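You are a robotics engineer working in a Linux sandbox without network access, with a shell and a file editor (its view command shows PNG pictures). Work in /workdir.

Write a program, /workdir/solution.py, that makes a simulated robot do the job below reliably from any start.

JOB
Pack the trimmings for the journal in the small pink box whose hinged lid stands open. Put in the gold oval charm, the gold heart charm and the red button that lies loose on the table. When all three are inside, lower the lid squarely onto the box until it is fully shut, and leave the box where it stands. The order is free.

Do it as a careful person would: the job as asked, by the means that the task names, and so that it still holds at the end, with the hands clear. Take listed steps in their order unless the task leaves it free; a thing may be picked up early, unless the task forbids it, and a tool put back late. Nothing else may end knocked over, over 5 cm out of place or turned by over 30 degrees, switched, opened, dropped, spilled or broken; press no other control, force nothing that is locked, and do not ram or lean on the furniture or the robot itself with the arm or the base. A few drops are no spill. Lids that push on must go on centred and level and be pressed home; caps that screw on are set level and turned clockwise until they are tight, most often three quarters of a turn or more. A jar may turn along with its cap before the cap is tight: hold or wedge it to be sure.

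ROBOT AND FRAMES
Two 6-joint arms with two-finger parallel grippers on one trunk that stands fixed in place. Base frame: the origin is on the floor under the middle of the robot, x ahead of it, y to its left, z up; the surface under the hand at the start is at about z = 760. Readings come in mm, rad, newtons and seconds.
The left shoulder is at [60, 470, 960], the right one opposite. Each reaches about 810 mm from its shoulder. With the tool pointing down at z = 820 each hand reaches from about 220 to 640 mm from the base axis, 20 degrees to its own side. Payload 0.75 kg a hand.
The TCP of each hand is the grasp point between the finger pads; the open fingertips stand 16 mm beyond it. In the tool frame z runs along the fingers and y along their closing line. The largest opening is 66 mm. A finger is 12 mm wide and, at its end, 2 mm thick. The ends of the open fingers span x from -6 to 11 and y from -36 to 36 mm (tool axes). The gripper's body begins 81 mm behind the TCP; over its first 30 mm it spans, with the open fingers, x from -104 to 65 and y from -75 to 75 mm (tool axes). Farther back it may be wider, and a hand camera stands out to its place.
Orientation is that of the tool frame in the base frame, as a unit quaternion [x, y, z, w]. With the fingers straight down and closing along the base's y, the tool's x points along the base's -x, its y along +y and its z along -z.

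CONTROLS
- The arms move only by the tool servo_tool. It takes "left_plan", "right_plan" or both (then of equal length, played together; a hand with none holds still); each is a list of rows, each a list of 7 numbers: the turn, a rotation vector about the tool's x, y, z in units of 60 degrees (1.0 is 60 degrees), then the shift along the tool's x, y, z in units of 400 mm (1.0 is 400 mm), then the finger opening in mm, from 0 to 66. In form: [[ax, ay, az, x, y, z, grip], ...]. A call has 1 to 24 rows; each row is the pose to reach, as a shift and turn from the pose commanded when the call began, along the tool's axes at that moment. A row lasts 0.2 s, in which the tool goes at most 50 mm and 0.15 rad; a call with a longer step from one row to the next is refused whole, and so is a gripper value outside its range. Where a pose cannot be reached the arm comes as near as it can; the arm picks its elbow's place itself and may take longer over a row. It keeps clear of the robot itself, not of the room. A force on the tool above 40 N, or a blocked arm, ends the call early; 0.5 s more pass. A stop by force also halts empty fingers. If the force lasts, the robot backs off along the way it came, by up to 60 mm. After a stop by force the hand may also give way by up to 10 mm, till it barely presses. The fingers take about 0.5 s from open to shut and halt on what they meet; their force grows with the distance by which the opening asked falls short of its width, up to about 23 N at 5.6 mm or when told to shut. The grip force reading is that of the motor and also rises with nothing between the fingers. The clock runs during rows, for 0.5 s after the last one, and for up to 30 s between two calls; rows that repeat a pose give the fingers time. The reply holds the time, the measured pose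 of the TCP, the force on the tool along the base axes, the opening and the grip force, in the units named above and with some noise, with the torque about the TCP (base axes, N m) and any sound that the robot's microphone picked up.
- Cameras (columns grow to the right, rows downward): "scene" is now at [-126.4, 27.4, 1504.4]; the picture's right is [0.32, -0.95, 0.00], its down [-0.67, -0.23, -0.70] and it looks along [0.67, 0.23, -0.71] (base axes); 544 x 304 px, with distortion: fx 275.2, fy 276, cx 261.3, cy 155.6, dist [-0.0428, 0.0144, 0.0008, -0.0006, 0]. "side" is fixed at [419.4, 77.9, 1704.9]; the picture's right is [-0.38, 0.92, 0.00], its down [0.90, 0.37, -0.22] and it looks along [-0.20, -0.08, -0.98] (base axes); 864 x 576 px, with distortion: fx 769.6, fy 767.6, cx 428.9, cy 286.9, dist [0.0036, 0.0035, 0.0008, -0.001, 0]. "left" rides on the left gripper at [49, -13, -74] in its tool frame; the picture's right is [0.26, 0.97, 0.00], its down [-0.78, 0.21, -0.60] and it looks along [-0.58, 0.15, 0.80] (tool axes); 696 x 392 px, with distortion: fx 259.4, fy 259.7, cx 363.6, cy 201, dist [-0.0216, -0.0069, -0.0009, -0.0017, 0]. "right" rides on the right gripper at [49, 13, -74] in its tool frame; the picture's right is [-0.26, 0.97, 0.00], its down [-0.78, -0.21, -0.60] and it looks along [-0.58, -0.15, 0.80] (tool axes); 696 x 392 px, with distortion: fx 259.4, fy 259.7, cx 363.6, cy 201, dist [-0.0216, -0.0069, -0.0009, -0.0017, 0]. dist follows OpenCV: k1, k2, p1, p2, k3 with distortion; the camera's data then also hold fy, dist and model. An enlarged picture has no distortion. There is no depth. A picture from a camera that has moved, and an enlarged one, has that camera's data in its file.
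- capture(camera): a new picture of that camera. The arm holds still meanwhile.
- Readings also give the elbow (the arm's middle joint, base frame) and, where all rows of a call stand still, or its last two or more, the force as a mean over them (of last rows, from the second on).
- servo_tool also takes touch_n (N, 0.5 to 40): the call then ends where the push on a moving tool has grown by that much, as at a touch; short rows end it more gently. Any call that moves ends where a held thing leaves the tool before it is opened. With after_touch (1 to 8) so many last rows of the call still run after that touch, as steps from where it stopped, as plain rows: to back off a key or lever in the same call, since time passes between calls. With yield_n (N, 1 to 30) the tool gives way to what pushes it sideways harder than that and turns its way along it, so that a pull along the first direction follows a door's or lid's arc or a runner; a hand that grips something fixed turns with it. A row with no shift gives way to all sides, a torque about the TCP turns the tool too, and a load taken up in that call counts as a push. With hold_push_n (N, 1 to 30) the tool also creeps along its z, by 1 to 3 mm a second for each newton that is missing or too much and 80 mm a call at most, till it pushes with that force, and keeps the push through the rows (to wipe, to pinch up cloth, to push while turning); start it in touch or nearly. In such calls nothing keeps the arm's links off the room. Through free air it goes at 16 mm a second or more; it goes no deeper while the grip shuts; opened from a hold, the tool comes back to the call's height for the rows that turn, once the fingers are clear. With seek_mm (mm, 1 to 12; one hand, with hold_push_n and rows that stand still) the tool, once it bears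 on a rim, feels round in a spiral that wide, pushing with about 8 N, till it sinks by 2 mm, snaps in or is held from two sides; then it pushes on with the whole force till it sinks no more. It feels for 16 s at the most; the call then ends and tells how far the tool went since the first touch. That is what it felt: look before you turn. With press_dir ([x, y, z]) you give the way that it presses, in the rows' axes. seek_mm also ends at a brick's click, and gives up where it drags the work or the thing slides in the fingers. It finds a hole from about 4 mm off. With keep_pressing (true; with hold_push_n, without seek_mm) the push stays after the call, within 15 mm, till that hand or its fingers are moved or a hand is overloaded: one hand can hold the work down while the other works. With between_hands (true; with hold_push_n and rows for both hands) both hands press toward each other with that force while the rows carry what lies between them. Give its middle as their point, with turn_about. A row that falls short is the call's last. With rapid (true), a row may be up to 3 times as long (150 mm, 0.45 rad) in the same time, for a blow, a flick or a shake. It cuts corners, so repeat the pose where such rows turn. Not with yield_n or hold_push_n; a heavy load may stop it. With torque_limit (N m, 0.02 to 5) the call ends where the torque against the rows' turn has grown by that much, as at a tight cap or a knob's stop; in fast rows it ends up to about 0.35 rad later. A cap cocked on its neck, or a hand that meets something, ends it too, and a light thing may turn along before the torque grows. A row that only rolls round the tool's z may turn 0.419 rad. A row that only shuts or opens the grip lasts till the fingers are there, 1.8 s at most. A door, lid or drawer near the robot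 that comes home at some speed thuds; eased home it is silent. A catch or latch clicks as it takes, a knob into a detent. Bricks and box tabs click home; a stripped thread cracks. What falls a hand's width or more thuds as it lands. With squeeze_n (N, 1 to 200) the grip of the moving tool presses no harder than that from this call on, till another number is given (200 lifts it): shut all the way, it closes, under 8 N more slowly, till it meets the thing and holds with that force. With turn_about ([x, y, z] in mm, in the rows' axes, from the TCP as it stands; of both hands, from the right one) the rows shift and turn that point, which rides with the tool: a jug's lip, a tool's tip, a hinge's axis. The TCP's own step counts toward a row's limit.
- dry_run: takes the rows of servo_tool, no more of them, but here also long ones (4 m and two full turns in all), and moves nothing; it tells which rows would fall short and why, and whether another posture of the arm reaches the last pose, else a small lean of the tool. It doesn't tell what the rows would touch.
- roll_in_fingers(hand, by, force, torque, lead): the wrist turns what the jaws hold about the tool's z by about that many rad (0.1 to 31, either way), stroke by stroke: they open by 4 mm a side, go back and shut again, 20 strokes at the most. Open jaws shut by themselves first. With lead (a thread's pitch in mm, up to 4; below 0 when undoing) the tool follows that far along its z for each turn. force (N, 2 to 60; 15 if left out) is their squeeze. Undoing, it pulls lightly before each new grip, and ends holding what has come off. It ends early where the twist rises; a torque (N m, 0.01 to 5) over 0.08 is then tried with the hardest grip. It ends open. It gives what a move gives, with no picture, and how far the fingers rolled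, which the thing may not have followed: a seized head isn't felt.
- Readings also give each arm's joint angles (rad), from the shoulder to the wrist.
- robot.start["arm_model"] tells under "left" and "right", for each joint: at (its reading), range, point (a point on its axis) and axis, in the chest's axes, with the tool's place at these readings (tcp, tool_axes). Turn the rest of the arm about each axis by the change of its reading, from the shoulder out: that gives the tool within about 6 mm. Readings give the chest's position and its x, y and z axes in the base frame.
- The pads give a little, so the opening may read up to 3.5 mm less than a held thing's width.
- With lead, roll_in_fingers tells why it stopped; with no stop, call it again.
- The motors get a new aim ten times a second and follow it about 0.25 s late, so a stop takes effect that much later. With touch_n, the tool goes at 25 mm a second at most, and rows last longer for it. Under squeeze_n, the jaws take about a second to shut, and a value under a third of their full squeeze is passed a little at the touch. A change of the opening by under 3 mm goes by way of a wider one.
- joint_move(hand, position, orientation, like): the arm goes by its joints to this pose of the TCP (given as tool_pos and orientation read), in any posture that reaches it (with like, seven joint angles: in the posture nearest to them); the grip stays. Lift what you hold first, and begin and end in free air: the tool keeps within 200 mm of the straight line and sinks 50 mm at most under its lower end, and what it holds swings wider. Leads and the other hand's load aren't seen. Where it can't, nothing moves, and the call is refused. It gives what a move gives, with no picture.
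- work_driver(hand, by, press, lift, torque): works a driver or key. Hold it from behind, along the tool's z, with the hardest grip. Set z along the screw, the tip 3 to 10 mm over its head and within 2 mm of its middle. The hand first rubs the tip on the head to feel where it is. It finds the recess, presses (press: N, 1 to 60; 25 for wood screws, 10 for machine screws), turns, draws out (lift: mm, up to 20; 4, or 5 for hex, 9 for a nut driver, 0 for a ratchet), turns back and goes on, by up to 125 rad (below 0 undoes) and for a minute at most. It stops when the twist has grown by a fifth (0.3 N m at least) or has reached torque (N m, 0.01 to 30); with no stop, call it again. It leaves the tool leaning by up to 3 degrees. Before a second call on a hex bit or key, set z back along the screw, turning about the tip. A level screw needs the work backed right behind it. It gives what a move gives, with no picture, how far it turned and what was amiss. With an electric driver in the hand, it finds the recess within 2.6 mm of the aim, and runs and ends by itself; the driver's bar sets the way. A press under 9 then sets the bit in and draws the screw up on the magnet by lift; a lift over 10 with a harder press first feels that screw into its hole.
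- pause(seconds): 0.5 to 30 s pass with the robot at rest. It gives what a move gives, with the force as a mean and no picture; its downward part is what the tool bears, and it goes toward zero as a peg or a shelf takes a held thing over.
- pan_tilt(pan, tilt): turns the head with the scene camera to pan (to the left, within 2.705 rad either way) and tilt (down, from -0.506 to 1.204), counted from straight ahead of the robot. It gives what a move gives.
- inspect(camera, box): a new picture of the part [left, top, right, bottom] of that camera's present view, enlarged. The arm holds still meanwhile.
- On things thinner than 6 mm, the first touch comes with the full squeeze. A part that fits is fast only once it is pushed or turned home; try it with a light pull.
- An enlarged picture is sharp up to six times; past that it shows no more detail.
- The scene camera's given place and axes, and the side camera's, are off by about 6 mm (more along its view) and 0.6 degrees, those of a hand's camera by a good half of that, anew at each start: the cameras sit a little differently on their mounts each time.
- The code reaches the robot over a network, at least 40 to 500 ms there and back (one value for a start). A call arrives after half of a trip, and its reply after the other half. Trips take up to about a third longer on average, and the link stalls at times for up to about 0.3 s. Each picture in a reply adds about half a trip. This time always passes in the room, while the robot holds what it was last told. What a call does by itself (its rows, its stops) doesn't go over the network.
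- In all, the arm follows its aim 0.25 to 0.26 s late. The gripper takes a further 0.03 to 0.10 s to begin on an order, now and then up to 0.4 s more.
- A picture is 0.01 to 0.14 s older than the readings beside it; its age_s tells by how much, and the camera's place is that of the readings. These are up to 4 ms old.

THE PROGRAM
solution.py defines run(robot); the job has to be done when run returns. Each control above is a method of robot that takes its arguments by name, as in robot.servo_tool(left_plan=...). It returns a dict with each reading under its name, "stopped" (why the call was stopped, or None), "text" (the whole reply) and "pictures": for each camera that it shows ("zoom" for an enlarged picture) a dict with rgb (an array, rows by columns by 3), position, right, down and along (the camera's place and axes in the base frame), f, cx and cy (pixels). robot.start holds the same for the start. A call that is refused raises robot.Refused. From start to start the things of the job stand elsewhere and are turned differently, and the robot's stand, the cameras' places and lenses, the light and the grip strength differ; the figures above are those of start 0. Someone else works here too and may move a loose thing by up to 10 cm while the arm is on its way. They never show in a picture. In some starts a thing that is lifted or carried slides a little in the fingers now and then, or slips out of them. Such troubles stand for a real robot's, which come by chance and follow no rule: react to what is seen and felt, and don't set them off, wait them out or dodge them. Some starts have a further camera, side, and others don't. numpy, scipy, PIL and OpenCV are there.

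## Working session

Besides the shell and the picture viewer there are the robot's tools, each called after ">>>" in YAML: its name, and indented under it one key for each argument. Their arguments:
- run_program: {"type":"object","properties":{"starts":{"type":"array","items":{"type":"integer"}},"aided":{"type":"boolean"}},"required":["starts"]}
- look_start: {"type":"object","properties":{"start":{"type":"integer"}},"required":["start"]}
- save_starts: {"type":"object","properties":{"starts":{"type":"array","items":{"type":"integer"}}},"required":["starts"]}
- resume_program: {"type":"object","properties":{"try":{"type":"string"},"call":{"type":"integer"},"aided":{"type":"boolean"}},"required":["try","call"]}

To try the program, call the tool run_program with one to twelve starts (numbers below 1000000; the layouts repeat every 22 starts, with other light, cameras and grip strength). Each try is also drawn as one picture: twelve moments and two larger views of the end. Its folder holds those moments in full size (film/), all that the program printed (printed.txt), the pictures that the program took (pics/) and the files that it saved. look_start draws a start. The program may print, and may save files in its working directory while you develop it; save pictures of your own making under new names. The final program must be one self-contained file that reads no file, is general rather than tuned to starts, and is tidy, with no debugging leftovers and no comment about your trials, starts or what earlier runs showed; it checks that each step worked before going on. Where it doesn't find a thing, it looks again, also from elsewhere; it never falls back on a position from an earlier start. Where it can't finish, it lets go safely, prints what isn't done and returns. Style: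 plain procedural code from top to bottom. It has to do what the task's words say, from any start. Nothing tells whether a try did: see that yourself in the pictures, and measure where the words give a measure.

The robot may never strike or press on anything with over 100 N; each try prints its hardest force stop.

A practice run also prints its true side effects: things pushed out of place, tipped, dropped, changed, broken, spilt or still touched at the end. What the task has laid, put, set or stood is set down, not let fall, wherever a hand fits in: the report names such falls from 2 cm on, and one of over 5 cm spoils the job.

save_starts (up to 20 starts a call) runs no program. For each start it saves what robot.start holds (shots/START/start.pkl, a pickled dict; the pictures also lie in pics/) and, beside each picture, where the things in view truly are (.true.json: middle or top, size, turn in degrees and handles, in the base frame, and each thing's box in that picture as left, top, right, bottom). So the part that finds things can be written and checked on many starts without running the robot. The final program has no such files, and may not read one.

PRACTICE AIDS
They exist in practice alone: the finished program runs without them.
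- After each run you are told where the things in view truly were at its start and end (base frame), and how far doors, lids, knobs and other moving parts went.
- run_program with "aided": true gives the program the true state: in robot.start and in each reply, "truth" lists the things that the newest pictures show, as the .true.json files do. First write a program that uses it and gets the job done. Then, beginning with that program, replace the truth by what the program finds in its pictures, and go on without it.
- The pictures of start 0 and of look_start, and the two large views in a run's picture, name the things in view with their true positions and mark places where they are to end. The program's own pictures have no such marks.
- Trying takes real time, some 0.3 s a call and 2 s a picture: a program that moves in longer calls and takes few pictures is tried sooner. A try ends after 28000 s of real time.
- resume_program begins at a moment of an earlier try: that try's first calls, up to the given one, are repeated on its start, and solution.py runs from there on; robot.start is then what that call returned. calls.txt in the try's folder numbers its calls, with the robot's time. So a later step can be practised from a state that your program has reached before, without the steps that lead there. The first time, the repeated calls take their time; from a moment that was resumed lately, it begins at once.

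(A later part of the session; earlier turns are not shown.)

```bash
cd /workdir; cat src/c_vision.py
```

```text
# ---------------------------------------------------------------- pictures

def project(view, points, distort=True):
    x, y, z = np.moveaxis((points - view["at"]) @ view["axes"], -1, 0)
    x, y = x / np.maximum(z, 1), y / np.maximum(z, 1)
    if distort:
        k1, k2, p1, p2 = view["dist"][:4]
        r2 = np.minimum(x * x + y * y, 3.5)
        bulge = 1 + k1 * r2 + k2 * r2 * r2 + np.clip(2 * (p1 * y + p2 * x), -0.1, 0.1)
        x, y = x * bulge + p2 * r2, y * bulge + p1 * r2
    return np.stack([x, y], -1) * view["focal"] + view["centre"]


def on_plane(view, pixels, z):
    """Where the rays through these pixels come down to a height."""
    flat = (np.reshape(pixels, (-1, 1, 2)) - view["centre"]) / view["focal"]
    flat = cv2.undistortPoints(flat, np.eye(3), view["dist"])[:, 0]
    rays = np.c_[flat, np.ones(len(flat))] @ view["axes"].T
    return view["at"] + rays * (z - view["at"][2]) / np.minimum(rays[:, 2:], -0.01)


def sample(image, pixels, outside=0.0):
    return map_coordinates(image, [pixels[..., 1], pixels[..., 0]], order=1, cval=outside)


def bare_view(picture):
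    return {"rgb": cv2.GaussianBlur(picture["rgb"].astype(np.float32), (0, 0), 0.7),
            "at": np.array(picture["position"], float),
            "axes": Rotation.from_matrix(np.c_[picture["right"], picture["down"], picture["along"]]).as_matrix(),
            "focal": np.array([picture["f"], picture.get("fy", picture["f"])]),
            "centre": np.array([picture["cx"], picture["cy"]]),
            "dist": np.array(picture.get("dist", np.zeros(5)), float),
            "free": np.ones(picture["rgb"].shape[:2], np.float32)}


def mounted(view, hand, error):
    """The view as from the hand camera's place in the tool frame; error is the mount's turn and shift."""
    axes = turned("ZYZ", [MIRROR[hand] * 14.82 * DEG, -36.63 * DEG, np.pi / 2])
    return dict(view, at=CAMERA[hand] + error[3:], axes=spun(error[:3]) @ axes)


def free_of_fingers(tool_view, opening):
    covered = np.zeros(tool_view["rgb"].shape[:2], np.uint8)
    for side, k in product((-1, 1), range(len(FINGER) - 1)):
        corners = np.vstack([lattice(s[1:3], side * (s[3:] + opening / 2), s[:1]) for s in FINGER[k:k + 2]])
        cv2.fillConvexPoly(covered, cv2.convexHull(project(tool_view, corners, False).astype(np.int32)), 1)
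    return 1 - cv2.dilate(covered, np.ones((5, 5), np.uint8)).astype(np.float32)


def make_view(job, camera, picture):
    """A picture with its colour cast taken out, its hues, and the best known place of its camera."""
    view = bare_view(picture)
    if camera not in job["cast"]:
        pixels = view["rgb"].reshape(-1, 3) + 1
        ratios = np.log(pixels / pixels[:, 1:2])
        grey = (np.abs(ratios).max(axis=1) < 0.22) & (pixels[:, 1] > 45) & (pixels[:, 1] < 170)
        job["cast"][camera] = np.exp(np.median(ratios[grey], axis=0)) if grey.any() else 1.0
    view["rgb"] = view["rgb"] / job["cast"][camera]
    red, green, blue = np.log(cv2.split(view["rgb"] + 6))
    view.update(camera=camera, redness=red - green, yellowness=green - blue)
    if camera in HANDS:
        nominal = mounted(view, camera, np.zeros(6))
        tool_axes = view["axes"] @ nominal["axes"].T
        view["joints"] = inverse(camera, (view["at"] - tool_axes @ nominal["at"], tool_axes))
        view["opening"] = job["reading"][camera + "_grip_width"]
        place_camera(job, view)
    return view


def place_camera(job, view):
    hand = view["camera"]
    at, axes = view["pose"] = forward(hand, view["joints"] + job["est"][ZEROS[hand]])
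    actual = mounted(view, hand, job["mount"][hand])
    view.update(at=at + axes @ actual["at"], axes=axes @ actual["axes"], free=free_of_fingers(actual, view["opening"]))


def snap(job, camera):
    return make_view(job, camera, job["robot"].capture(camera=camera)["pictures"][camera])


def zoom(job, view, place, radius):
    """An enlarged view of the surroundings of a place, or None if the camera does not face it."""
    middle = project(view, place)
    size = np.array(view["rgb"].shape[1::-1])
    half = radius * view["focal"] / length(place - view["at"]) * [1, 0.75]
    low, high = np.clip(middle - half, 0, size - 1), np.clip(middle + half, 0, size - 1)
    if np.any(high - low < half):
        return None
    reply = job["robot"].inspect(camera=view["camera"], box=[int(v) for v in np.r_[low, high]])
    return make_view(job, view["camera"], reply["pictures"]["zoom"])


def edge_strength(view):
    """How fast the brightness changes at each pixel, clear of the fingers."""
    shade = np.log(cv2.GaussianBlur(view["rgb"].mean(axis=2), (0, 0), 1) + 10)
    return np.hypot(*np.gradient(shade)) * cv2.erode(view["free"], np.ones((17, 17)))


def find_edges(signal, pixels, normals, reach, ratio):
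    """Along each normal, the steepest drop of the signal to under that ratio of it, and the size of the drop."""
    steps = np.arange(-reach - 3, reach + 3.1, 0.5)
    values = sample(signal, pixels[:, None] + normals[:, None] * steps[:, None])
    drops = values[:, 4:-8] - values[:, 8:-4]
    valid = np.where(values[:, 12:] < ratio * values[:, :-12], drops, 0)
    rows, best = np.arange(len(pixels)), np.clip(valid.argmax(axis=1), 1, drops.shape[1] - 2)
    before, peak, after = [drops[rows, best + k] for k in (-1, 0, 1)]
    between = np.clip((after - before) / np.maximum(2 * peak - before - after, 1e-3) / 2, -1, 1)
    return pixels + normals * (steps[6 + best] + between / 2)[:, None], valid[rows, best]


def fit_edges(locate, found, normals, x, prior, noise):
    """Robust least squares: adjust x till locate(x) lies on the edges found. Gives x, its covariance and the misses."""
    def misses(y):
        return np.sum((locate(y) - found) * normals, axis=1)
    stiffness = np.linalg.inv(prior)
    for _ in range(5):
        miss = misses(x)
        slopes = np.array([misses(x + step) - miss for step in 1e-5 * np.eye(len(x))]) / 1e-5
        weighted = slopes / (noise ** 2 + miss ** 2)
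        covariance = np.linalg.inv(stiffness + weighted @ slopes.T)
        x = x - covariance @ (stiffness @ x + weighted @ miss)
    return x, covariance, misses(x)


def fit_mount(views, hand):
    """How the hand camera truly sits, from the outline of the wide-open fingers in these views."""
    points, ahead = [], []
    for side, (a, b, count) in product((-1, 1), FINGER_EDGES):
        line = (np.linspace(a, b, count + 2) + [0, 33, 0])[::side] * [1, side, 1]
        points.append(line[1:-1])
        ahead.append(line[2:])
    points, nominal = np.vstack(points), mounted(views[0], hand, np.zeros(6))
    along = project(nominal, np.vstack(ahead)) - project(nominal, points)
    normals = along[:, ::-1] * [-1, 1] / length(along)[:, None]
    greys = [np.sqrt(view["rgb"].mean(axis=2)) for view in views]
    shifts = lattice(*[range(-11, 12)] * 3)
    pixels = project(nominal, points - shifts[:, None])
    contrast = sum(np.clip(sample(g, pixels + 2 * normals) - sample(g, pixels - 2 * normals), 0, 1.5) for g in greys)
    error = np.r_[0, 0, 0, shifts[contrast.sum(axis=1).argmax()]]
    for reach in (5, 3, 2):
        pixels = project(mounted(nominal, hand, error), points)
        found, drops = map(np.concatenate, zip(*[find_edges(g, pixels, -normals, reach, 1) for g in greys]))
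        which = np.nonzero(drops > 0.3)[0]
        seen = which % len(points)
        error = fit_edges(lambda x: project(mounted(nominal, hand, x), points[seen]), found[which], normals[seen],
                          error, np.diag([0.005] * 3 + [3.0] * 3) ** 2, reach / 4)[0]
    return error


# ---------------------------------------------------------------- seeing the box

def rounded(low, high, radius, bevel):
    """Corner points of a block with rounded upright edges and bevelled level ones."""
    points = []
    for angle, (inset, drop) in product((0, np.pi / 4, np.pi / 2), ((1, 0), (0.3, 0.3), (0, 1))):
        out = radius - inset * bevel
        corner = (high - low) / 2 - [radius - out * np.cos(angle), radius - out * np.sin(angle), drop * bevel]
        points.append((low + high) / 2 + corner * lattice((-1, 1), (-1, 1), (-1, 1)))
    return np.vstack(points)


BODY_CORNERS, LID_CORNERS = rounded(*BODY, 3.9, 1.0), rounded(*LID, 1.8, 1.8)


def box_corners(box, change=np.zeros(7)):
    """Corner points of body and lid, after a small turn, shift and swing of the lid."""
    corners = from_box(box, np.array([BODY_CORNERS, swung(LID_CORNERS, box[4] + change[6])]))
    return (corners - box[:3]) @ spun(change[:3]).T + box[:3] + change[3:6]


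def silhouette(view, corners, border=0, scale=1.0):
    image = np.zeros(np.int32(np.array(view["free"].shape) * scale) + 2 * border, np.float32)
    for solid in project(view, corners, False):
        cv2.fillConvexPoly(image, cv2.convexHull(np.int32(np.round(solid * scale + border))), 1)
    return image


def pink_mask(view):
    red, yellow = view["redness"], view["yellowness"]
    return (red > 0.13) & (red < 0.85) & (yellow > -0.1) & (yellow < 0.08 + 0.35 * red)


def gold_mask(view):
    red, yellow = view["redness"], view["yellowness"]
    return (yellow > 0.22) & (yellow > 1.1 * red) & (red > -0.03)


def pink_share(view, corners):
    """How much of the box's silhouette is pink."""
    shape = silhouette(view, corners) * view["free"]
    return np.sum(shape * pink_mask(view)) / max(shape.sum(), 1)


def best_shift(view, votes, box, border):
    """The shift in pixels that lays the box's silhouette on the most pink, and its score; votes is at half size."""
    scores = cv2.matchTemplate(silhouette(view, box_corners(box), border, 0.5), votes, cv2.TM_CCORR)
    _, score, _, where = cv2.minMaxLoc(scores)
    return 2 * (border - np.array(where)), score


def pink_votes(view):
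    rows, columns = view["free"].shape
    return cv2.resize(np.where(pink_mask(view), view["free"], -view["free"]), (columns // 2, rows // 2))


def outline_points(view, corners):
    """Points along the box's outline, as weights of its corner points, with their outward normals in the picture."""
    flat = np.float32(project(view, corners, False))
    count, weights, normals = flat.shape[1], [], []
    for k in (0, 1):
        hull, other = cv2.convexHull(flat[k], returnPoints=False)[:, 0], cv2.convexHull(flat[1 - k])
        for i, j in zip(hull, np.roll(hull, -1)):
            side = flat[k, j] - flat[k, i]
            parts = int(min(length(side) / 4, length(corners[k, j] - corners[k, i]) / 3))
            for t in (np.arange(parts) + 0.5) / max(parts, 1):
                normal = np.array([side[1], -side[0]]) / length(side)
                beyond = project(view, corners[k, i] * (1 - t) + corners[k, j] * t, False) + 2 * normal
                if cv2.pointPolygonTest(other, beyond.tolist(), True) < -3:
                    weights.append(np.bincount([k * count + i, k * count + j], [1 - t, t], 2 * count))
                    normals.append(normal)
    return np.reshape(weights, (-1, 2 * count)), np.reshape(normals, (-1, 2))


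def fit_box(view, box, prior, shift=0):
    """Fit the box's outline to the edges of the pink. Gives the change (see box_corners), its covariance,
    and the share of the outline in view that fits, which is None if too little of it is in view."""
    signal = view["rgb"] @ np.float32([1, -1.6, 0.6])
    brass = silhouette(view, from_box(box, HINGE + lattice((-55, 55), (-18, 18), (-12, 12)))[None]) * gold_mask(view)
    free = cv2.erode(view["free"] * (1 - brass), np.ones((9, 9), np.uint8), borderValue=0)
    change = np.zeros(7)
    for reach in (14, 10, 6, 4, 3, 2):
        corners = box_corners(box, change)
        weights, normals = outline_points(view, corners)
        pixels = project(view, weights @ corners.reshape(-1, 3)) + shift
        shown, shift = sample(free, pixels) > 0.5, 0
        if shown.sum() < 25:
            return change, prior, None
        found, drops = find_edges(signal, pixels, normals, reach, 0.4)
        good = shown & (drops > 3) & (sample(free, found) > 0.5)
        change, covariance, misses = fit_edges(
            lambda x: project(view, weights[good] @ box_corners(box, x).reshape(-1, 3)),
            found[good], normals[good], change, prior, reach / 3)
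    return change, covariance, np.sum(np.abs(misses) < 1.2) / shown.sum()


def search_box(view, near, lid_angles):
    """The box that best explains the pink about a place, whichever way it stands, and how well it does (0 to 1)."""
    votes, guesses, results = pink_votes(view), [], []
    for yaw, angle in product(np.arange(0, 360, 12) * DEG, lid_angles):
        shift, score = best_shift(view, votes, np.r_[near, yaw, angle], 50)
        middle = on_plane(view, project(view, near + 40 * UP) + shift, near[2] + 40)[0]
        guesses.append((score, np.r_[middle[:2], near[2], yaw, angle]))
    for _, box in sorted(guesses, key=lambda guess: -guess[0])[:8]:
        change, _, share = fit_box(view, box, np.diag([0.01, 0.01, 0.2, 20, 20, 2, 0.05]) ** 2)
        results.append(((share or 0) * pink_share(view, box_corners(box, change)), box + change[[3, 4, 5, 2, 6]]))
    return max(results, key=lambda result: result[0])


def lid_angle(view, box):
    """The angle of the lid at which the box's outline fits a view best. Seen edge-on, an open lid hardly adds to
    the outline; but it cannot be down while the edges of the box's inside show."""
    top = project(view, from_box(box, lattice(range(-50, 51, 2), range(-42, 35, 2), LID[1:, 2])))
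    lowest = 45 if np.mean(sample(edge_strength(view), top) > 0.03) > 0.18 else 0
    fits = []
    for angle in np.arange(lowest, 106, 7.5) * DEG:
        change, _, share = fit_box(view, np.r_[box[:4], angle], np.diag([0.005, 0.005, 0.05, 6, 6, 1, 0.03]) ** 2)
        fits.append((share or 0, angle + change[6]))
    return max(max(fits)[1], 0)


def gauge(job, view, loose=False):
    """Refine the box's place and the arm's joint zeros from a hand view (a Kalman update); loose allows for a box
    or lid that has moved. False if the box is not where it was taken to be, None if the view does not tell."""
    hand, est, cov = view["camera"], job["est"].copy(), job["cov"].copy()
    cov[BOX, BOX] += np.diag([12, 12, 0, 0.1, 0.12] if loose else [0.5, 0.5, 0, 0.005, 0.01]) ** 2
    trial = dict(job, est=est)
    shift = best_shift(view, pink_votes(view), est[BOX], 30)[0] if loose else 0
    for shift in (shift, 0):
        box, (at, axes) = est[BOX], view["pose"]
        lever = np.eye(7, 6)
        lever[3:6, :3] = np.cross(np.eye(3), box[:3] - at).T
        moved = [forward(hand, view["joints"] + est[ZEROS[hand]] + step) for step in 1e-5 * np.eye(6)]
        twists = np.array([np.r_[Rotation.from_matrix(a @ axes.T).as_rotvec(), p - at] for p, a in moved]).T / 1e-5
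        effect = np.zeros((7, len(est)))
        effect[:, ZEROS[hand]] = -lever @ twists
        effect[[3, 4, 5, 2, 6], BOX] = np.eye(5)
        prior = effect @ cov @ effect.T + lever @ np.diag([0.004] * 3 + [0.9] * 3) ** 2 @ lever.T
        change, covariance, share = fit_box(view, box, prior, shift)
        if share is None or share < 0.55 or change @ np.linalg.solve(prior, change) > 45:
            place_camera(job, view)
            return None if share is None else False
        gain = cov @ effect.T @ np.linalg.inv(prior)
        est += gain @ change
        place_camera(trial, view)
    job["est"], job["cov"] = est, cov - gain @ (prior - covariance) @ gain.T
    return True


# ---------------------------------------------------------------- seeing the trimmings

def measure_patch(job, view, contour):
    """A patch of the picture as a flat thing on the table or on the box's floor: its middle and outline, the sizes of
    the matching ellipse, how much the outline waves about that, and the size of a pixel there."""
    box = job["est"][BOX]
    z = box[2] + THICK - 0.5
    if over_floor(box, on_plane(view, contour.mean(axis=0), z + WALL)[0]):
        z += WALL
    outline = np.float32(on_plane(view, contour, z)[:, :2])
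    m = cv2.moments(outline - outline[0])
    area = max(m["m00"], 1e-6)
    middle = outline[0] + np.array([m["m10"], m["m01"]]) / area
    spread, axes = np.linalg.eigh([[m["mu20"], m["mu11"]], [m["mu11"], m["mu02"]]])
    sizes = 4 * np.sqrt(np.maximum(spread / area, 1e-6))
    grain = np.sqrt(area / cv2.contourArea(contour))
    return {"at": np.r_[middle, z], "outline": outline - middle, "sizes": sizes[::-1] + grain, "grain": grain,
            "waviness": length(2 * (outline - middle) @ axes / sizes).std()}


def spot_things(job, view):
    """The trimmings that a view shows whole, by name."""
    red, yellow, grey = view["redness"], view["yellowness"], view["rgb"].mean(axis=2)
    gold, rosy = gold_mask(view), (yellow < 0.1 + 0.35 * red) & (yellow > -0.2)
    box, best = job["est"][BOX], {}
    at_box = cv2.dilate(silhouette(view, box_corners(box)), np.ones((15, 15))) > 0
    of_box = pink_mask(view) & at_box
    glare = (grey > 1.3 * cv2.medianBlur(np.uint8(np.clip(grey, 0, 255)), 101) + 15) & ~of_box
    plain = (np.hypot(red, yellow) < 0.2) | of_box | gold & at_box
    free = cv2.erode(view["free"], np.ones((3, 3), np.uint8), borderValue=0)
    masks = [("gold", gold & (yellow > 0.42), 0), ("gold", gold, 0), ("gold", (gold | glare) & (red < 0.4), 1),
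             ("red", rosy & (red > 1.0), 0), ("red", rosy & (red > 0.72), 0), ("red", rosy & (red > 0.25), 2),
             ("red", rosy & (red > 0.25) & ~of_box | glare, 1)]
    for colour, mask, doubt in masks:
        mask = cv2.morphologyEx(np.uint8(mask), cv2.MORPH_OPEN, np.ones((2, 2), np.uint8), anchor=(-1, -1))
        for contour in cv2.findContours(mask, cv2.RETR_EXTERNAL, cv2.CHAIN_APPROX_NONE)[0]:
            if not 35 < cv2.contourArea(contour) < 6000 or sample(free, contour[:, 0]).mean() < 0.92:
                continue
            thing = measure_patch(job, view, contour)
            if thing["waviness"] > 0.22 or length(thing["at"] - box[:3]) > 480:
                continue
            patch = cv2.drawContours(np.zeros_like(mask), [contour], 0, 1, -1)
            if colour == "red" and np.mean((rosy & (red > 0.25))[patch > 0]) < 0.25:
                continue
            around = cv2.dilate(patch, np.ones((13, 13))) > cv2.dilate(patch, np.ones((7, 7)))
            contrast = np.log((view["rgb"][patch > 0].mean(axis=0) + 6) / (view["rgb"][around].mean(axis=0) + 6))
            rim = thing["at"] + 1.1 * np.pad(thing["outline"], ((0, 0), (0, 1)))
            if plain[around].mean() < 0.7 or length(contrast) < 0.3 or in_sight(box, view["at"], rim).mean() < 0.9:
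                continue
            for name, (its_colour, sizes, waviness) in TRIMMINGS.items():
                misfit = (doubt + np.sum(((thing["sizes"] - sizes) / (1.8 + 0.6 * thing["grain"])) ** 2)
                          + ((thing["waviness"] - np.hypot(waviness, 0.03 * thing["grain"])) / 0.03) ** 2)
                if its_colour == colour and misfit < best.get(name, {"misfit": 6})["misfit"]:
                    best[name] = dict(thing, misfit=misfit)
    names = sorted(best, key=lambda name: best[name]["misfit"])
    return {name: best[name] for k, name in enumerate(names)
            if all(length(best[name]["at"] - best[other]["at"]) > 8 for other in names[:k])}


def litter_edges(job, view, place):
    """Points on the table round a place where a view shows sharp edges, other than those of box and trimmings."""
    box = job["est"][BOX]
    table = cv2.erode(1 - silhouette(view, box_corners(box)), np.ones((17, 17)))
    points = lattice(place[0] + np.arange(-120, 121, 3), place[1] + np.arange(-120, 121, 3), box[2:3])
    points = points[gap_to(to_box(box, points), *BODY) > 20]
    for thing in job["things"].values():
        points = points[length(points - thing["at"]) > 20]
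    return points[sample(edge_strength(view) * table, project(view, points)) > 0.052]
```

```bash
cd /workdir; cat src/d_plan.py
```

```text
# ---------------------------------------------------------------- choosing poses

def crowding(gap):
    return (max(16 - gap, 0) / 3.5) ** 2 + 12 * max(3 - gap, 0)


def strain(q):
    """The cost of postures: infinite out of the joints' ranges, high near a stretched elbow or a straight wrist."""
    cost = (np.maximum(1.1 - q[..., 2], 0) / 0.25) ** 2 + (np.maximum(0.6 - q[..., 4], 0) / 0.2) ** 2
    return np.where(in_range(q), cost + 0.04 * q[..., 5] ** 2, np.inf)


def cheapest(costs, extra_cost):
    """The least total of cost and extra cost, and its index; the extra is worked out only where it can matter."""
    best = (np.inf, 0)
    for k in np.argsort(costs):
        if costs[k] >= 0.85 * best[0]:
            break
        best = min(best, (costs[k] + extra_cost(k), k))
    return best


def leaning(angles):
    """Tool axes with the fingers down, after leans about x and y and a turn about the fingers, in degrees."""
    return turned("XYZ", (angles + [0, 180, 0]) * DEG)


def likeness(q, postures):
    """How much postures are like the given ones: about 1 for each that is the same."""
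    spread = np.array([0.3, 0.3, 0.4, 0.5, 0.5, 1.2])
    return sum(np.exp(-np.sum(((q - posture) / spread) ** 2, axis=-1) / 2) for posture in postures)


def hidden(job, hand, pose, points):
    """The share of these points that the hand camera would not see from a pose."""
    lens = job["lens"][hand]
    free = sample(lens["free"], project(lens, (points - pose[0]) @ pose[1]))
    return 1 - np.mean(free * in_sight(job["est"][BOX], pose[0] + pose[1] @ lens["at"], points))


def plan_look(job, hand, points, unlike=()):
    """The cost and pose of a safe view of these points, in a posture unlike the given ones and those that failed."""
    box = job["est"][BOX]
    middle = (points.min(axis=0) + points.max(axis=0)) / 2
    options = lattice(range(-30, 31, 15), range(-30, 31, 15), range(0, 360, 30), (5, -20), (-50, 0, 50), TIP[2:])
    axes = leaning(options[:, :3])
    at = backed((middle - np.einsum("nij,nj->ni", axes, options[:, 3:]), axes), box[2] + LOOK_HEIGHT - middle[2])[0]
    q = inverse(hand, (at, axes))
    costs = (3 * strain(q) + 15 * (1 + axes[:, 2, 2]) + length(options[:, 3:] - TIP) / 40
             + 0.3 * length(q - joints(job, hand)) + 8 * likeness(q, [*unlike, *job["failed"][hand]]))
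    cost, k = cheapest(costs, lambda k: (20 * hidden(job, hand, (at[k], axes[k]), points)
                                         + crowding(clearance(box, (at[k], axes[k]), gripper_points(66)) - 12)))
    return cost, (at[k], axes[k])


def grasps(job, thing, axes):
    """For a stack of tool axes: TCP positions that set the fingertips on the table to either side of a thing,
    its width between them, and how far the two points of contact are from facing each other."""
    closing = axes[:, :2, 1]
    along = thing["outline"] @ closing.T
    weights = [np.exp((side - side.max(axis=0)) / 0.7) for side in (along, -along)]
    one, other = [w.T @ thing["outline"] / w.sum(axis=0)[:, None] for w in weights]
    middle = np.c_[thing["at"][:2] + (one + other) / 2, np.full(len(axes), job["est"][BOX][2])]
    low_corner = axes @ TIP - axes[:, :, 0] * np.clip(15 * axes[:, 2:, 0], -4.5, 4.5)
    return middle - low_corner, np.ptp(along, axis=0), np.sum((one - other) * closing[:, ::-1] * [1, -1], axis=1)


def grasp_pose(job, thing, axes):
    return grasps(job, thing, axes[None])[0][0], axes


def other_places(job, thing):
    return [other["at"] for other in job["things"].values() if length(other["at"] - thing["at"]) > 15]


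def litter_near(job, place, radius):
    return min(np.sum(length(job["litter"] - place) < radius), 15)


def best_way_down(job, hand, thing, axes, costs, openings, last_openings):
    """Of these ways down to a thing, the best one once reach, room and view are counted: its cost, axes and opening."""
    box, avoid = job["est"][BOX], other_places(job, thing)
    at = grasps(job, thing, axes)[0]
    q = inverse(hand, (at, axes))
    costs = costs + strain(q) + 3 * likeness(q, job["failed"][hand])
    costs[~in_range(inverse(hand, backed((at, axes), SAFE_HEIGHT)), 0.1)] = np.inf

    def extra_cost(k):
        poses = [backed((at[k], axes[k]), height) for height in (0, 25, 50, 80, 120)]
        gap = clearance(box, poses[0], gripper_points(last_openings[k]), avoid)
        if gap < 1:
            return np.inf
        gap = min(gap, *[clearance(box, pose, gripper_points(openings[k]), avoid) for pose in poses[1:]])
        return crowding(gap) + 20 * max(hidden(job, hand, pose, ring(thing["at"], 14)) for pose in poses[:4])
    cost, k = cheapest(costs, extra_cost)
    return cost, axes[k], openings[k]


def plan_pick(job, hand, thing):
    """To get hold of so thin an edge, the fingers have to stand nearly upright, and both on the bare table."""
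    turn, lean, play = lattice(range(0, 360, 10), range(-20, 21, 5), (20, 10)).T
    axes = turned("ZY", np.c_[turn, lean + 180] * DEG)
    _, widths, skews = grasps(job, thing, axes)
    costs = np.abs(lean / 8) ** 3.5 + (skews / 2.5) ** 2 + widths - widths.min() + (20 - play) / 2
    costs += litter_near(job, thing["at"], 30) + sum(8 * (length(miss - thing["at"]) < 25) for miss in job["misses"])
    return best_way_down(job, hand, thing, axes, costs, *[np.round(widths + play)] * 2)


def plan_touch(job, hand, thing):
    """To put their tips on a thing, the fingers may lean any way."""
    axes = leaning(lattice(range(-42, 43, 7), range(-42, 43, 7), range(0, 360, 12)))
    costs = SLIDE_COST + 10 * (1 + axes[:, 2, 2]) + 5 * axes[:, 2, 1] ** 2
    return best_way_down(job, hand, thing, axes, costs, [42] * len(axes), [TIPS_TOGETHER] * len(axes))


def onward_cost(job, hand):
    """The cost of bringing what that hand holds into the box, if need be by handing it on."""
    return min(job["access"][hand], RELAY_COST + job["access"][OTHER[hand]])


def plan_slide(job, hand, thing):
    """The cost, tool axes, opening and shift with which the fingertips best draw a thing out to where it can be
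    picked up; the cost includes the rest of its way into the box."""
    first_cost, axes, opening = plan_touch(job, hand, thing)
    at = grasp_pose(job, thing, axes)[0] + THICK * UP
    skin = np.vstack([gripper_points(TIPS_TOGETHER), (ring(thing["at"], 12) - at) @ axes])
    shifts, parts = np.vstack([ring(0, 50, 12), ring(0, 85, 12)]), np.linspace(0.25, 1, 4)
    costs = first_cost + strain(inverse(hand, (at + shifts, axes))) + length(shifts) / 60
    for k, shift in enumerate(shifts):
        costs[k] += min([60] + [length(thing["at"] + shift - spot) for spot in job["bare"]]) / 30
        costs[k] += sum(litter_near(job, thing["at"] + shift * t, 16) for t in parts)

    def extra_cost(k):
        poses = [(at + shifts[k] * t, axes) for t in parts] + [backed((at + shifts[k], axes), 120 * t) for t in parts]
        gap = min(clearance(job["est"][BOX], pose, skin, other_places(job, thing)) for pose in poses)
        if gap < 2:
            return np.inf
        moved = dict(thing, at=thing["at"] + shifts[k])
        return crowding(gap) + min(plan_pick(job, taker, moved)[0] + onward_cost(job, taker) for taker in HANDS)
    cost, k = cheapest(costs, extra_cost)
    return cost, axes, opening, shifts[k]


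def plan_fetch(job, hand, thing):
    """The better of picking a thing up and sliding it out first, in the form of plan_slide; a pick has no shift."""
    cost, axes, opening = plan_pick(job, hand, thing)
    plans = [(cost + onward_cost(job, hand), axes, opening, None)]
    if cost > 2 * SLIDE_COST:
        plans.append(plan_slide(job, hand, thing))
    return min(plans, key=lambda plan: plan[0])


def choose_hand(job, thing):
    inside = over_floor(job["est"][BOX], thing["at"])
    return min(HANDS, key=lambda hand: (job["access"][hand] if inside else plan_fetch(job, hand, thing)[0],
                                        length(thing["at"] - SHOULDER[hand])))


def best_drop(job, hand, skin, options, floor):
    """Of these fingertip places and leans, the best for letting go over a floor: its cost, the option and its pose.
    The ends of the box are filled first."""
    box, axes, fall = job["est"][BOX], leaning(options[:, 3:]), options[:, 2] - floor
    heights = -np.min((skin[skin[:, 2] > 0] - TIP) @ axes[:, 2].T, axis=0)
    at = tip_at(options[:, :3] + np.outer(heights, UP), axes)[0]
    costs = strain(inverse(hand, (at, axes))) + ((heights + fall) / 6) ** 2 + fall / 3
    costs += np.maximum(28 - np.abs(to_box(box, options[:, :3])[:, 0]), 0) / 3 * (len(job["packed"]) < 2)
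    for thing in job["things"].values():
        costs += np.minimum((np.maximum(32 - length(options[:, :2] - thing["at"][:2]), 0) / 4) ** 2, 10)
    costs[(fall < -0.1) | ~in_range(inverse(hand, backed((at, axes), SAFE_HEIGHT)), 0.1)] = np.inf
    cost, k = cheapest(costs, lambda k: crowding(
        min(clearance(box, backed((at[k], axes[k]), height), skin) for height in (0, 28))))
    return cost, options[k], (at[k], axes[k])


def plan_drop(job, hand, load, opening, spots):
    """The cost and pose of the best way to set a thing down near one of these spots, sought from coarse to fine,
    and anew from other leans where room is scarce. load is the thing's rim in the tool frame."""
    skin, plans = np.vstack([gripper_points(opening), load]), []
    coarse = lattice(range(-36, 37, 12), range(-36, 37, 12), range(0, 360, 30))
    for offset in ((0, 0, 0), (6, 6, 15), (6, 0, 8), (0, 6, 22)):
        options = np.array([np.r_[spot, angles] for spot in spots for angles in coarse + offset])
        for scale in (1, 0.5, 0.5, 0):
            cost, option, pose = best_drop(job, hand, skin, options, spots[0][2])
            options = option + scale * lattice(*[(-1, 0, 1)] * 6) * [6, 6, 4, 5, 5, 12]
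        plans.append((cost, pose))
        if cost < 20:
            break
    return min(plans, key=lambda plan: plan[0])


def floor_spots(box):
    return from_box(box, lattice((-30, 0, 30), (-14, 8), [WALL]))


def with_lid(job, angle):
    return dict(job, est=np.r_[job["est"][:-1], angle])


def lid_is_tipped(job):
    return job["est"][BOX][4] < LID_TIPPED + 10 * DEG


def access_costs(job):
    """What it costs each hand to get into the box while that is empty and wide open."""
    empty, spots = dict(with_lid(job, LID_OPEN), things={}), floor_spots(job["est"][BOX])
    return {hand: plan_drop(empty, hand, ring(TIP, 14), 32, spots)[0] for hand in HANDS}


def better_lid_angle(job, thing, cost):
    """The angle to which the lid should first be swung, if any, where fetching a thing now has this cost:
    forward to make room behind the box, and back again once that room is no longer needed."""
    def cost_at(angle):
        return min(plan_fetch(with_lid(job, angle), hand, thing)[0] for hand in HANDS)
    if lid_is_tipped(job):
        return LID_OPEN if cost_at(LID_OPEN) < 0.8 * TIGHT else None
    return LID_TIPPED if cost > TIGHT and cost > TIPPING_COST + cost_at(LID_TIPPED) else None


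def relay_spots(job, hand):
    """Bare places on the table from which that hand could best pick a thing up."""
    spots = [spot for spot in job["bare"] if all(length(spot - other["at"]) > 55 for other in job["things"].values())]
    costs = [plan_pick(job, hand, {"at": spot, "outline": ring(0, 11, 36)[:, :2]})[0] for spot in spots]
    return [spot for spot, cost in zip(spots, costs) if cost < min(min(costs) + 2, RELAY_COST)]


def plan_carry(job, hand, goal, load):
    """Poses that bring a held thing to a goal pose, low over the table and round the lid, if there is such a way.
    It is the shortest one through scattered waypoints; a leg is checked once it is part of the best way so far."""
    box = job["est"][BOX]
    skin = np.vstack([gripper_points(round(job["reading"][hand + "_grip_width"])), load])

    def carried(point, axes):
        height = np.interp(gap_to(to_box(box, point)[:2], *BODY[:, :2]), (35, 85), (OVER_RIM, OVER_TABLE))
        return tip_at(np.r_[point[:2], box[2] + height - np.min((load - TIP) @ axes[2])], axes)

    def room(pose):
        return clearance(box, pose, skin) if in_range(inverse(hand, pose), 0.1) else -np.inf

    draws = np.random.default_rng(0).uniform(-1, 1, (600, 6)) * [210, 210, 0, 28, 28, 180]
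    stops = [carried(box[:3] + draw[:3], leaning(draw[3:])) for draw in draws]
    stops = [pose_now(job, hand), goal] + [pose for pose in stops if room(pose) > 7][:150]
    tips, q = np.array([tip_of(pose) for pose in stops]), np.array([inverse(hand, pose) for pose in stops])
    rows = np.ceil(np.maximum(length(tips[:, None] - tips) / 14, np.abs(q[:, None] - q).max(axis=2) / 0.12))

    @cache
    def leg(i, j):
        poses, least = [], np.clip(min(room(stops[i]), room(stops[j])) - 2, 0, 6.5)
        for t in np.arange(1, rows[i, j] + 1) / rows[i, j]:
            poses.append(carried(tips[i] + (tips[j] - tips[i]) * t, forward(hand, q[i] + (q[j] - q[i]) * t)[1]))
            if room(poses[-1]) < least:
                return []
        return poses

    costs = rows + 3
    for _ in range(1500):
        onward = dijkstra(costs.T, indices=1, return_predecessors=True)[1]
        path, i = [], 0
        while onward[i] >= 0 and leg(i, onward[i]):
            path, i = path + leg(i, onward[i]), onward[i]
        if onward[i] < 0:
            return path
        costs[i, onward[i]] = np.inf
    return []


def lid_stages(start_angle, end_angle, first_lean, last_lean):
    """How the fingers lead the lid, its edge loosely between them. To shut it, the back one tips it over, and the
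    front one bears it down to the rim and slips out from under the overhang. Each row holds the front fingertip's
    angle and radius about the hinge, the lean of the fingers toward the box's front, and their opening."""
    stages = []
    for angle in np.linspace(start_angle, max(end_angle, LID_FALLS), 13):
        lean = np.interp(angle, (LID_FALLS, LID_OPEN), (last_lean, first_lean))
        slant = np.pi / 2 - lean - angle
        slack = np.interp(abs(start_angle - angle), (0, 12 * DEG), (24, 8))
        tips = LID_LENGTH * np.cos(slant) - 17
        sides = (-LID_LENGTH * np.sin(slant), -tips * np.tan(slant))
        front = min(sides) - slack / 2
        stages.append((np.pi / 2 - lean + np.arctan2(front, tips), np.hypot(front, tips), lean,
                       np.ptp(sides) + 5.5 / np.cos(slant) + slack))
    if end_angle > LID_FALLS:
        return np.array(stages)
    lowest = max(11 - 64 * np.sin(last_lean), -14) / 90
    for angle in np.r_[np.linspace(stages[-1][0], 8 * DEG, 17)[1:], np.linspace(7 * DEG, lowest, 32)]:
        stages.append((angle, np.interp(angle / DEG, (-9, -3, 2, 30), (91.5, 90, 90, 78)), last_lean,
                       np.interp(angle / DEG, (36, 50), (64, 24))))
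    stages += [(lowest, radius, last_lean, 64) for radius in (*range(92, 98), 100, 104)]
    return np.array(stages)


def lid_poses(box, stages, side_lean, flip, along):
    """The poses for these stages, with the hand leaning to the side, turned half round or not, and placed along the
    hinge as given."""
    angle, radius, lean, opening = stages.T
    front = np.c_[0 * angle + along, -radius * np.cos(angle), radius * np.sin(angle) + 5 * abs(np.sin(side_lean))]
    middle = HINGE + front + opening[:, None] / 2 * np.c_[0 * lean, np.cos(lean), np.sin(lean)]
    axes = box_axes(box) @ turned("XYZ", lattice(lean, [np.pi + side_lean], [flip]))
    return tip_at(from_box(box, middle), axes)


def plan_lid(job, hand):
    """The cost of the best way to lower the lid, and its settings for lid_stages and lid_poses."""
    box, skin = job["est"][BOX], gripper_points(40)
    body = skin[skin[:, 2] < -60]
    options = lattice((0, 15, 30), range(10, 36, 5), range(-40, 41, 10), (0, 180), (-36, -18, 0, 18, 36))
    costs = np.sum(((options - [0, 25, 0, 0, 0]) / [25, 7, 22, np.inf, 30]) ** 2, axis=1)
    options[:, :4] *= DEG

    def extra_cost(k):
        stages = lid_stages(LID_OPEN, 0, *options[k, :2])
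        at, axes = lid_poses(box, stages, *options[k, 2:])
        cost = max(strain(inverse(hand, (at, axes))).max(), strain(inverse(hand, backed((at[0], axes[0]), 50))))
        if cost == np.inf:
            return cost
        return cost + crowding(min(clearance(np.r_[box[:4], stages[j, 0] + 8 * DEG], (at[j], axes[j]), body)
                                   for j in range(0, len(stages), 8)))
    cost, k = cheapest(costs, extra_cost)
    return cost, options[k]
```

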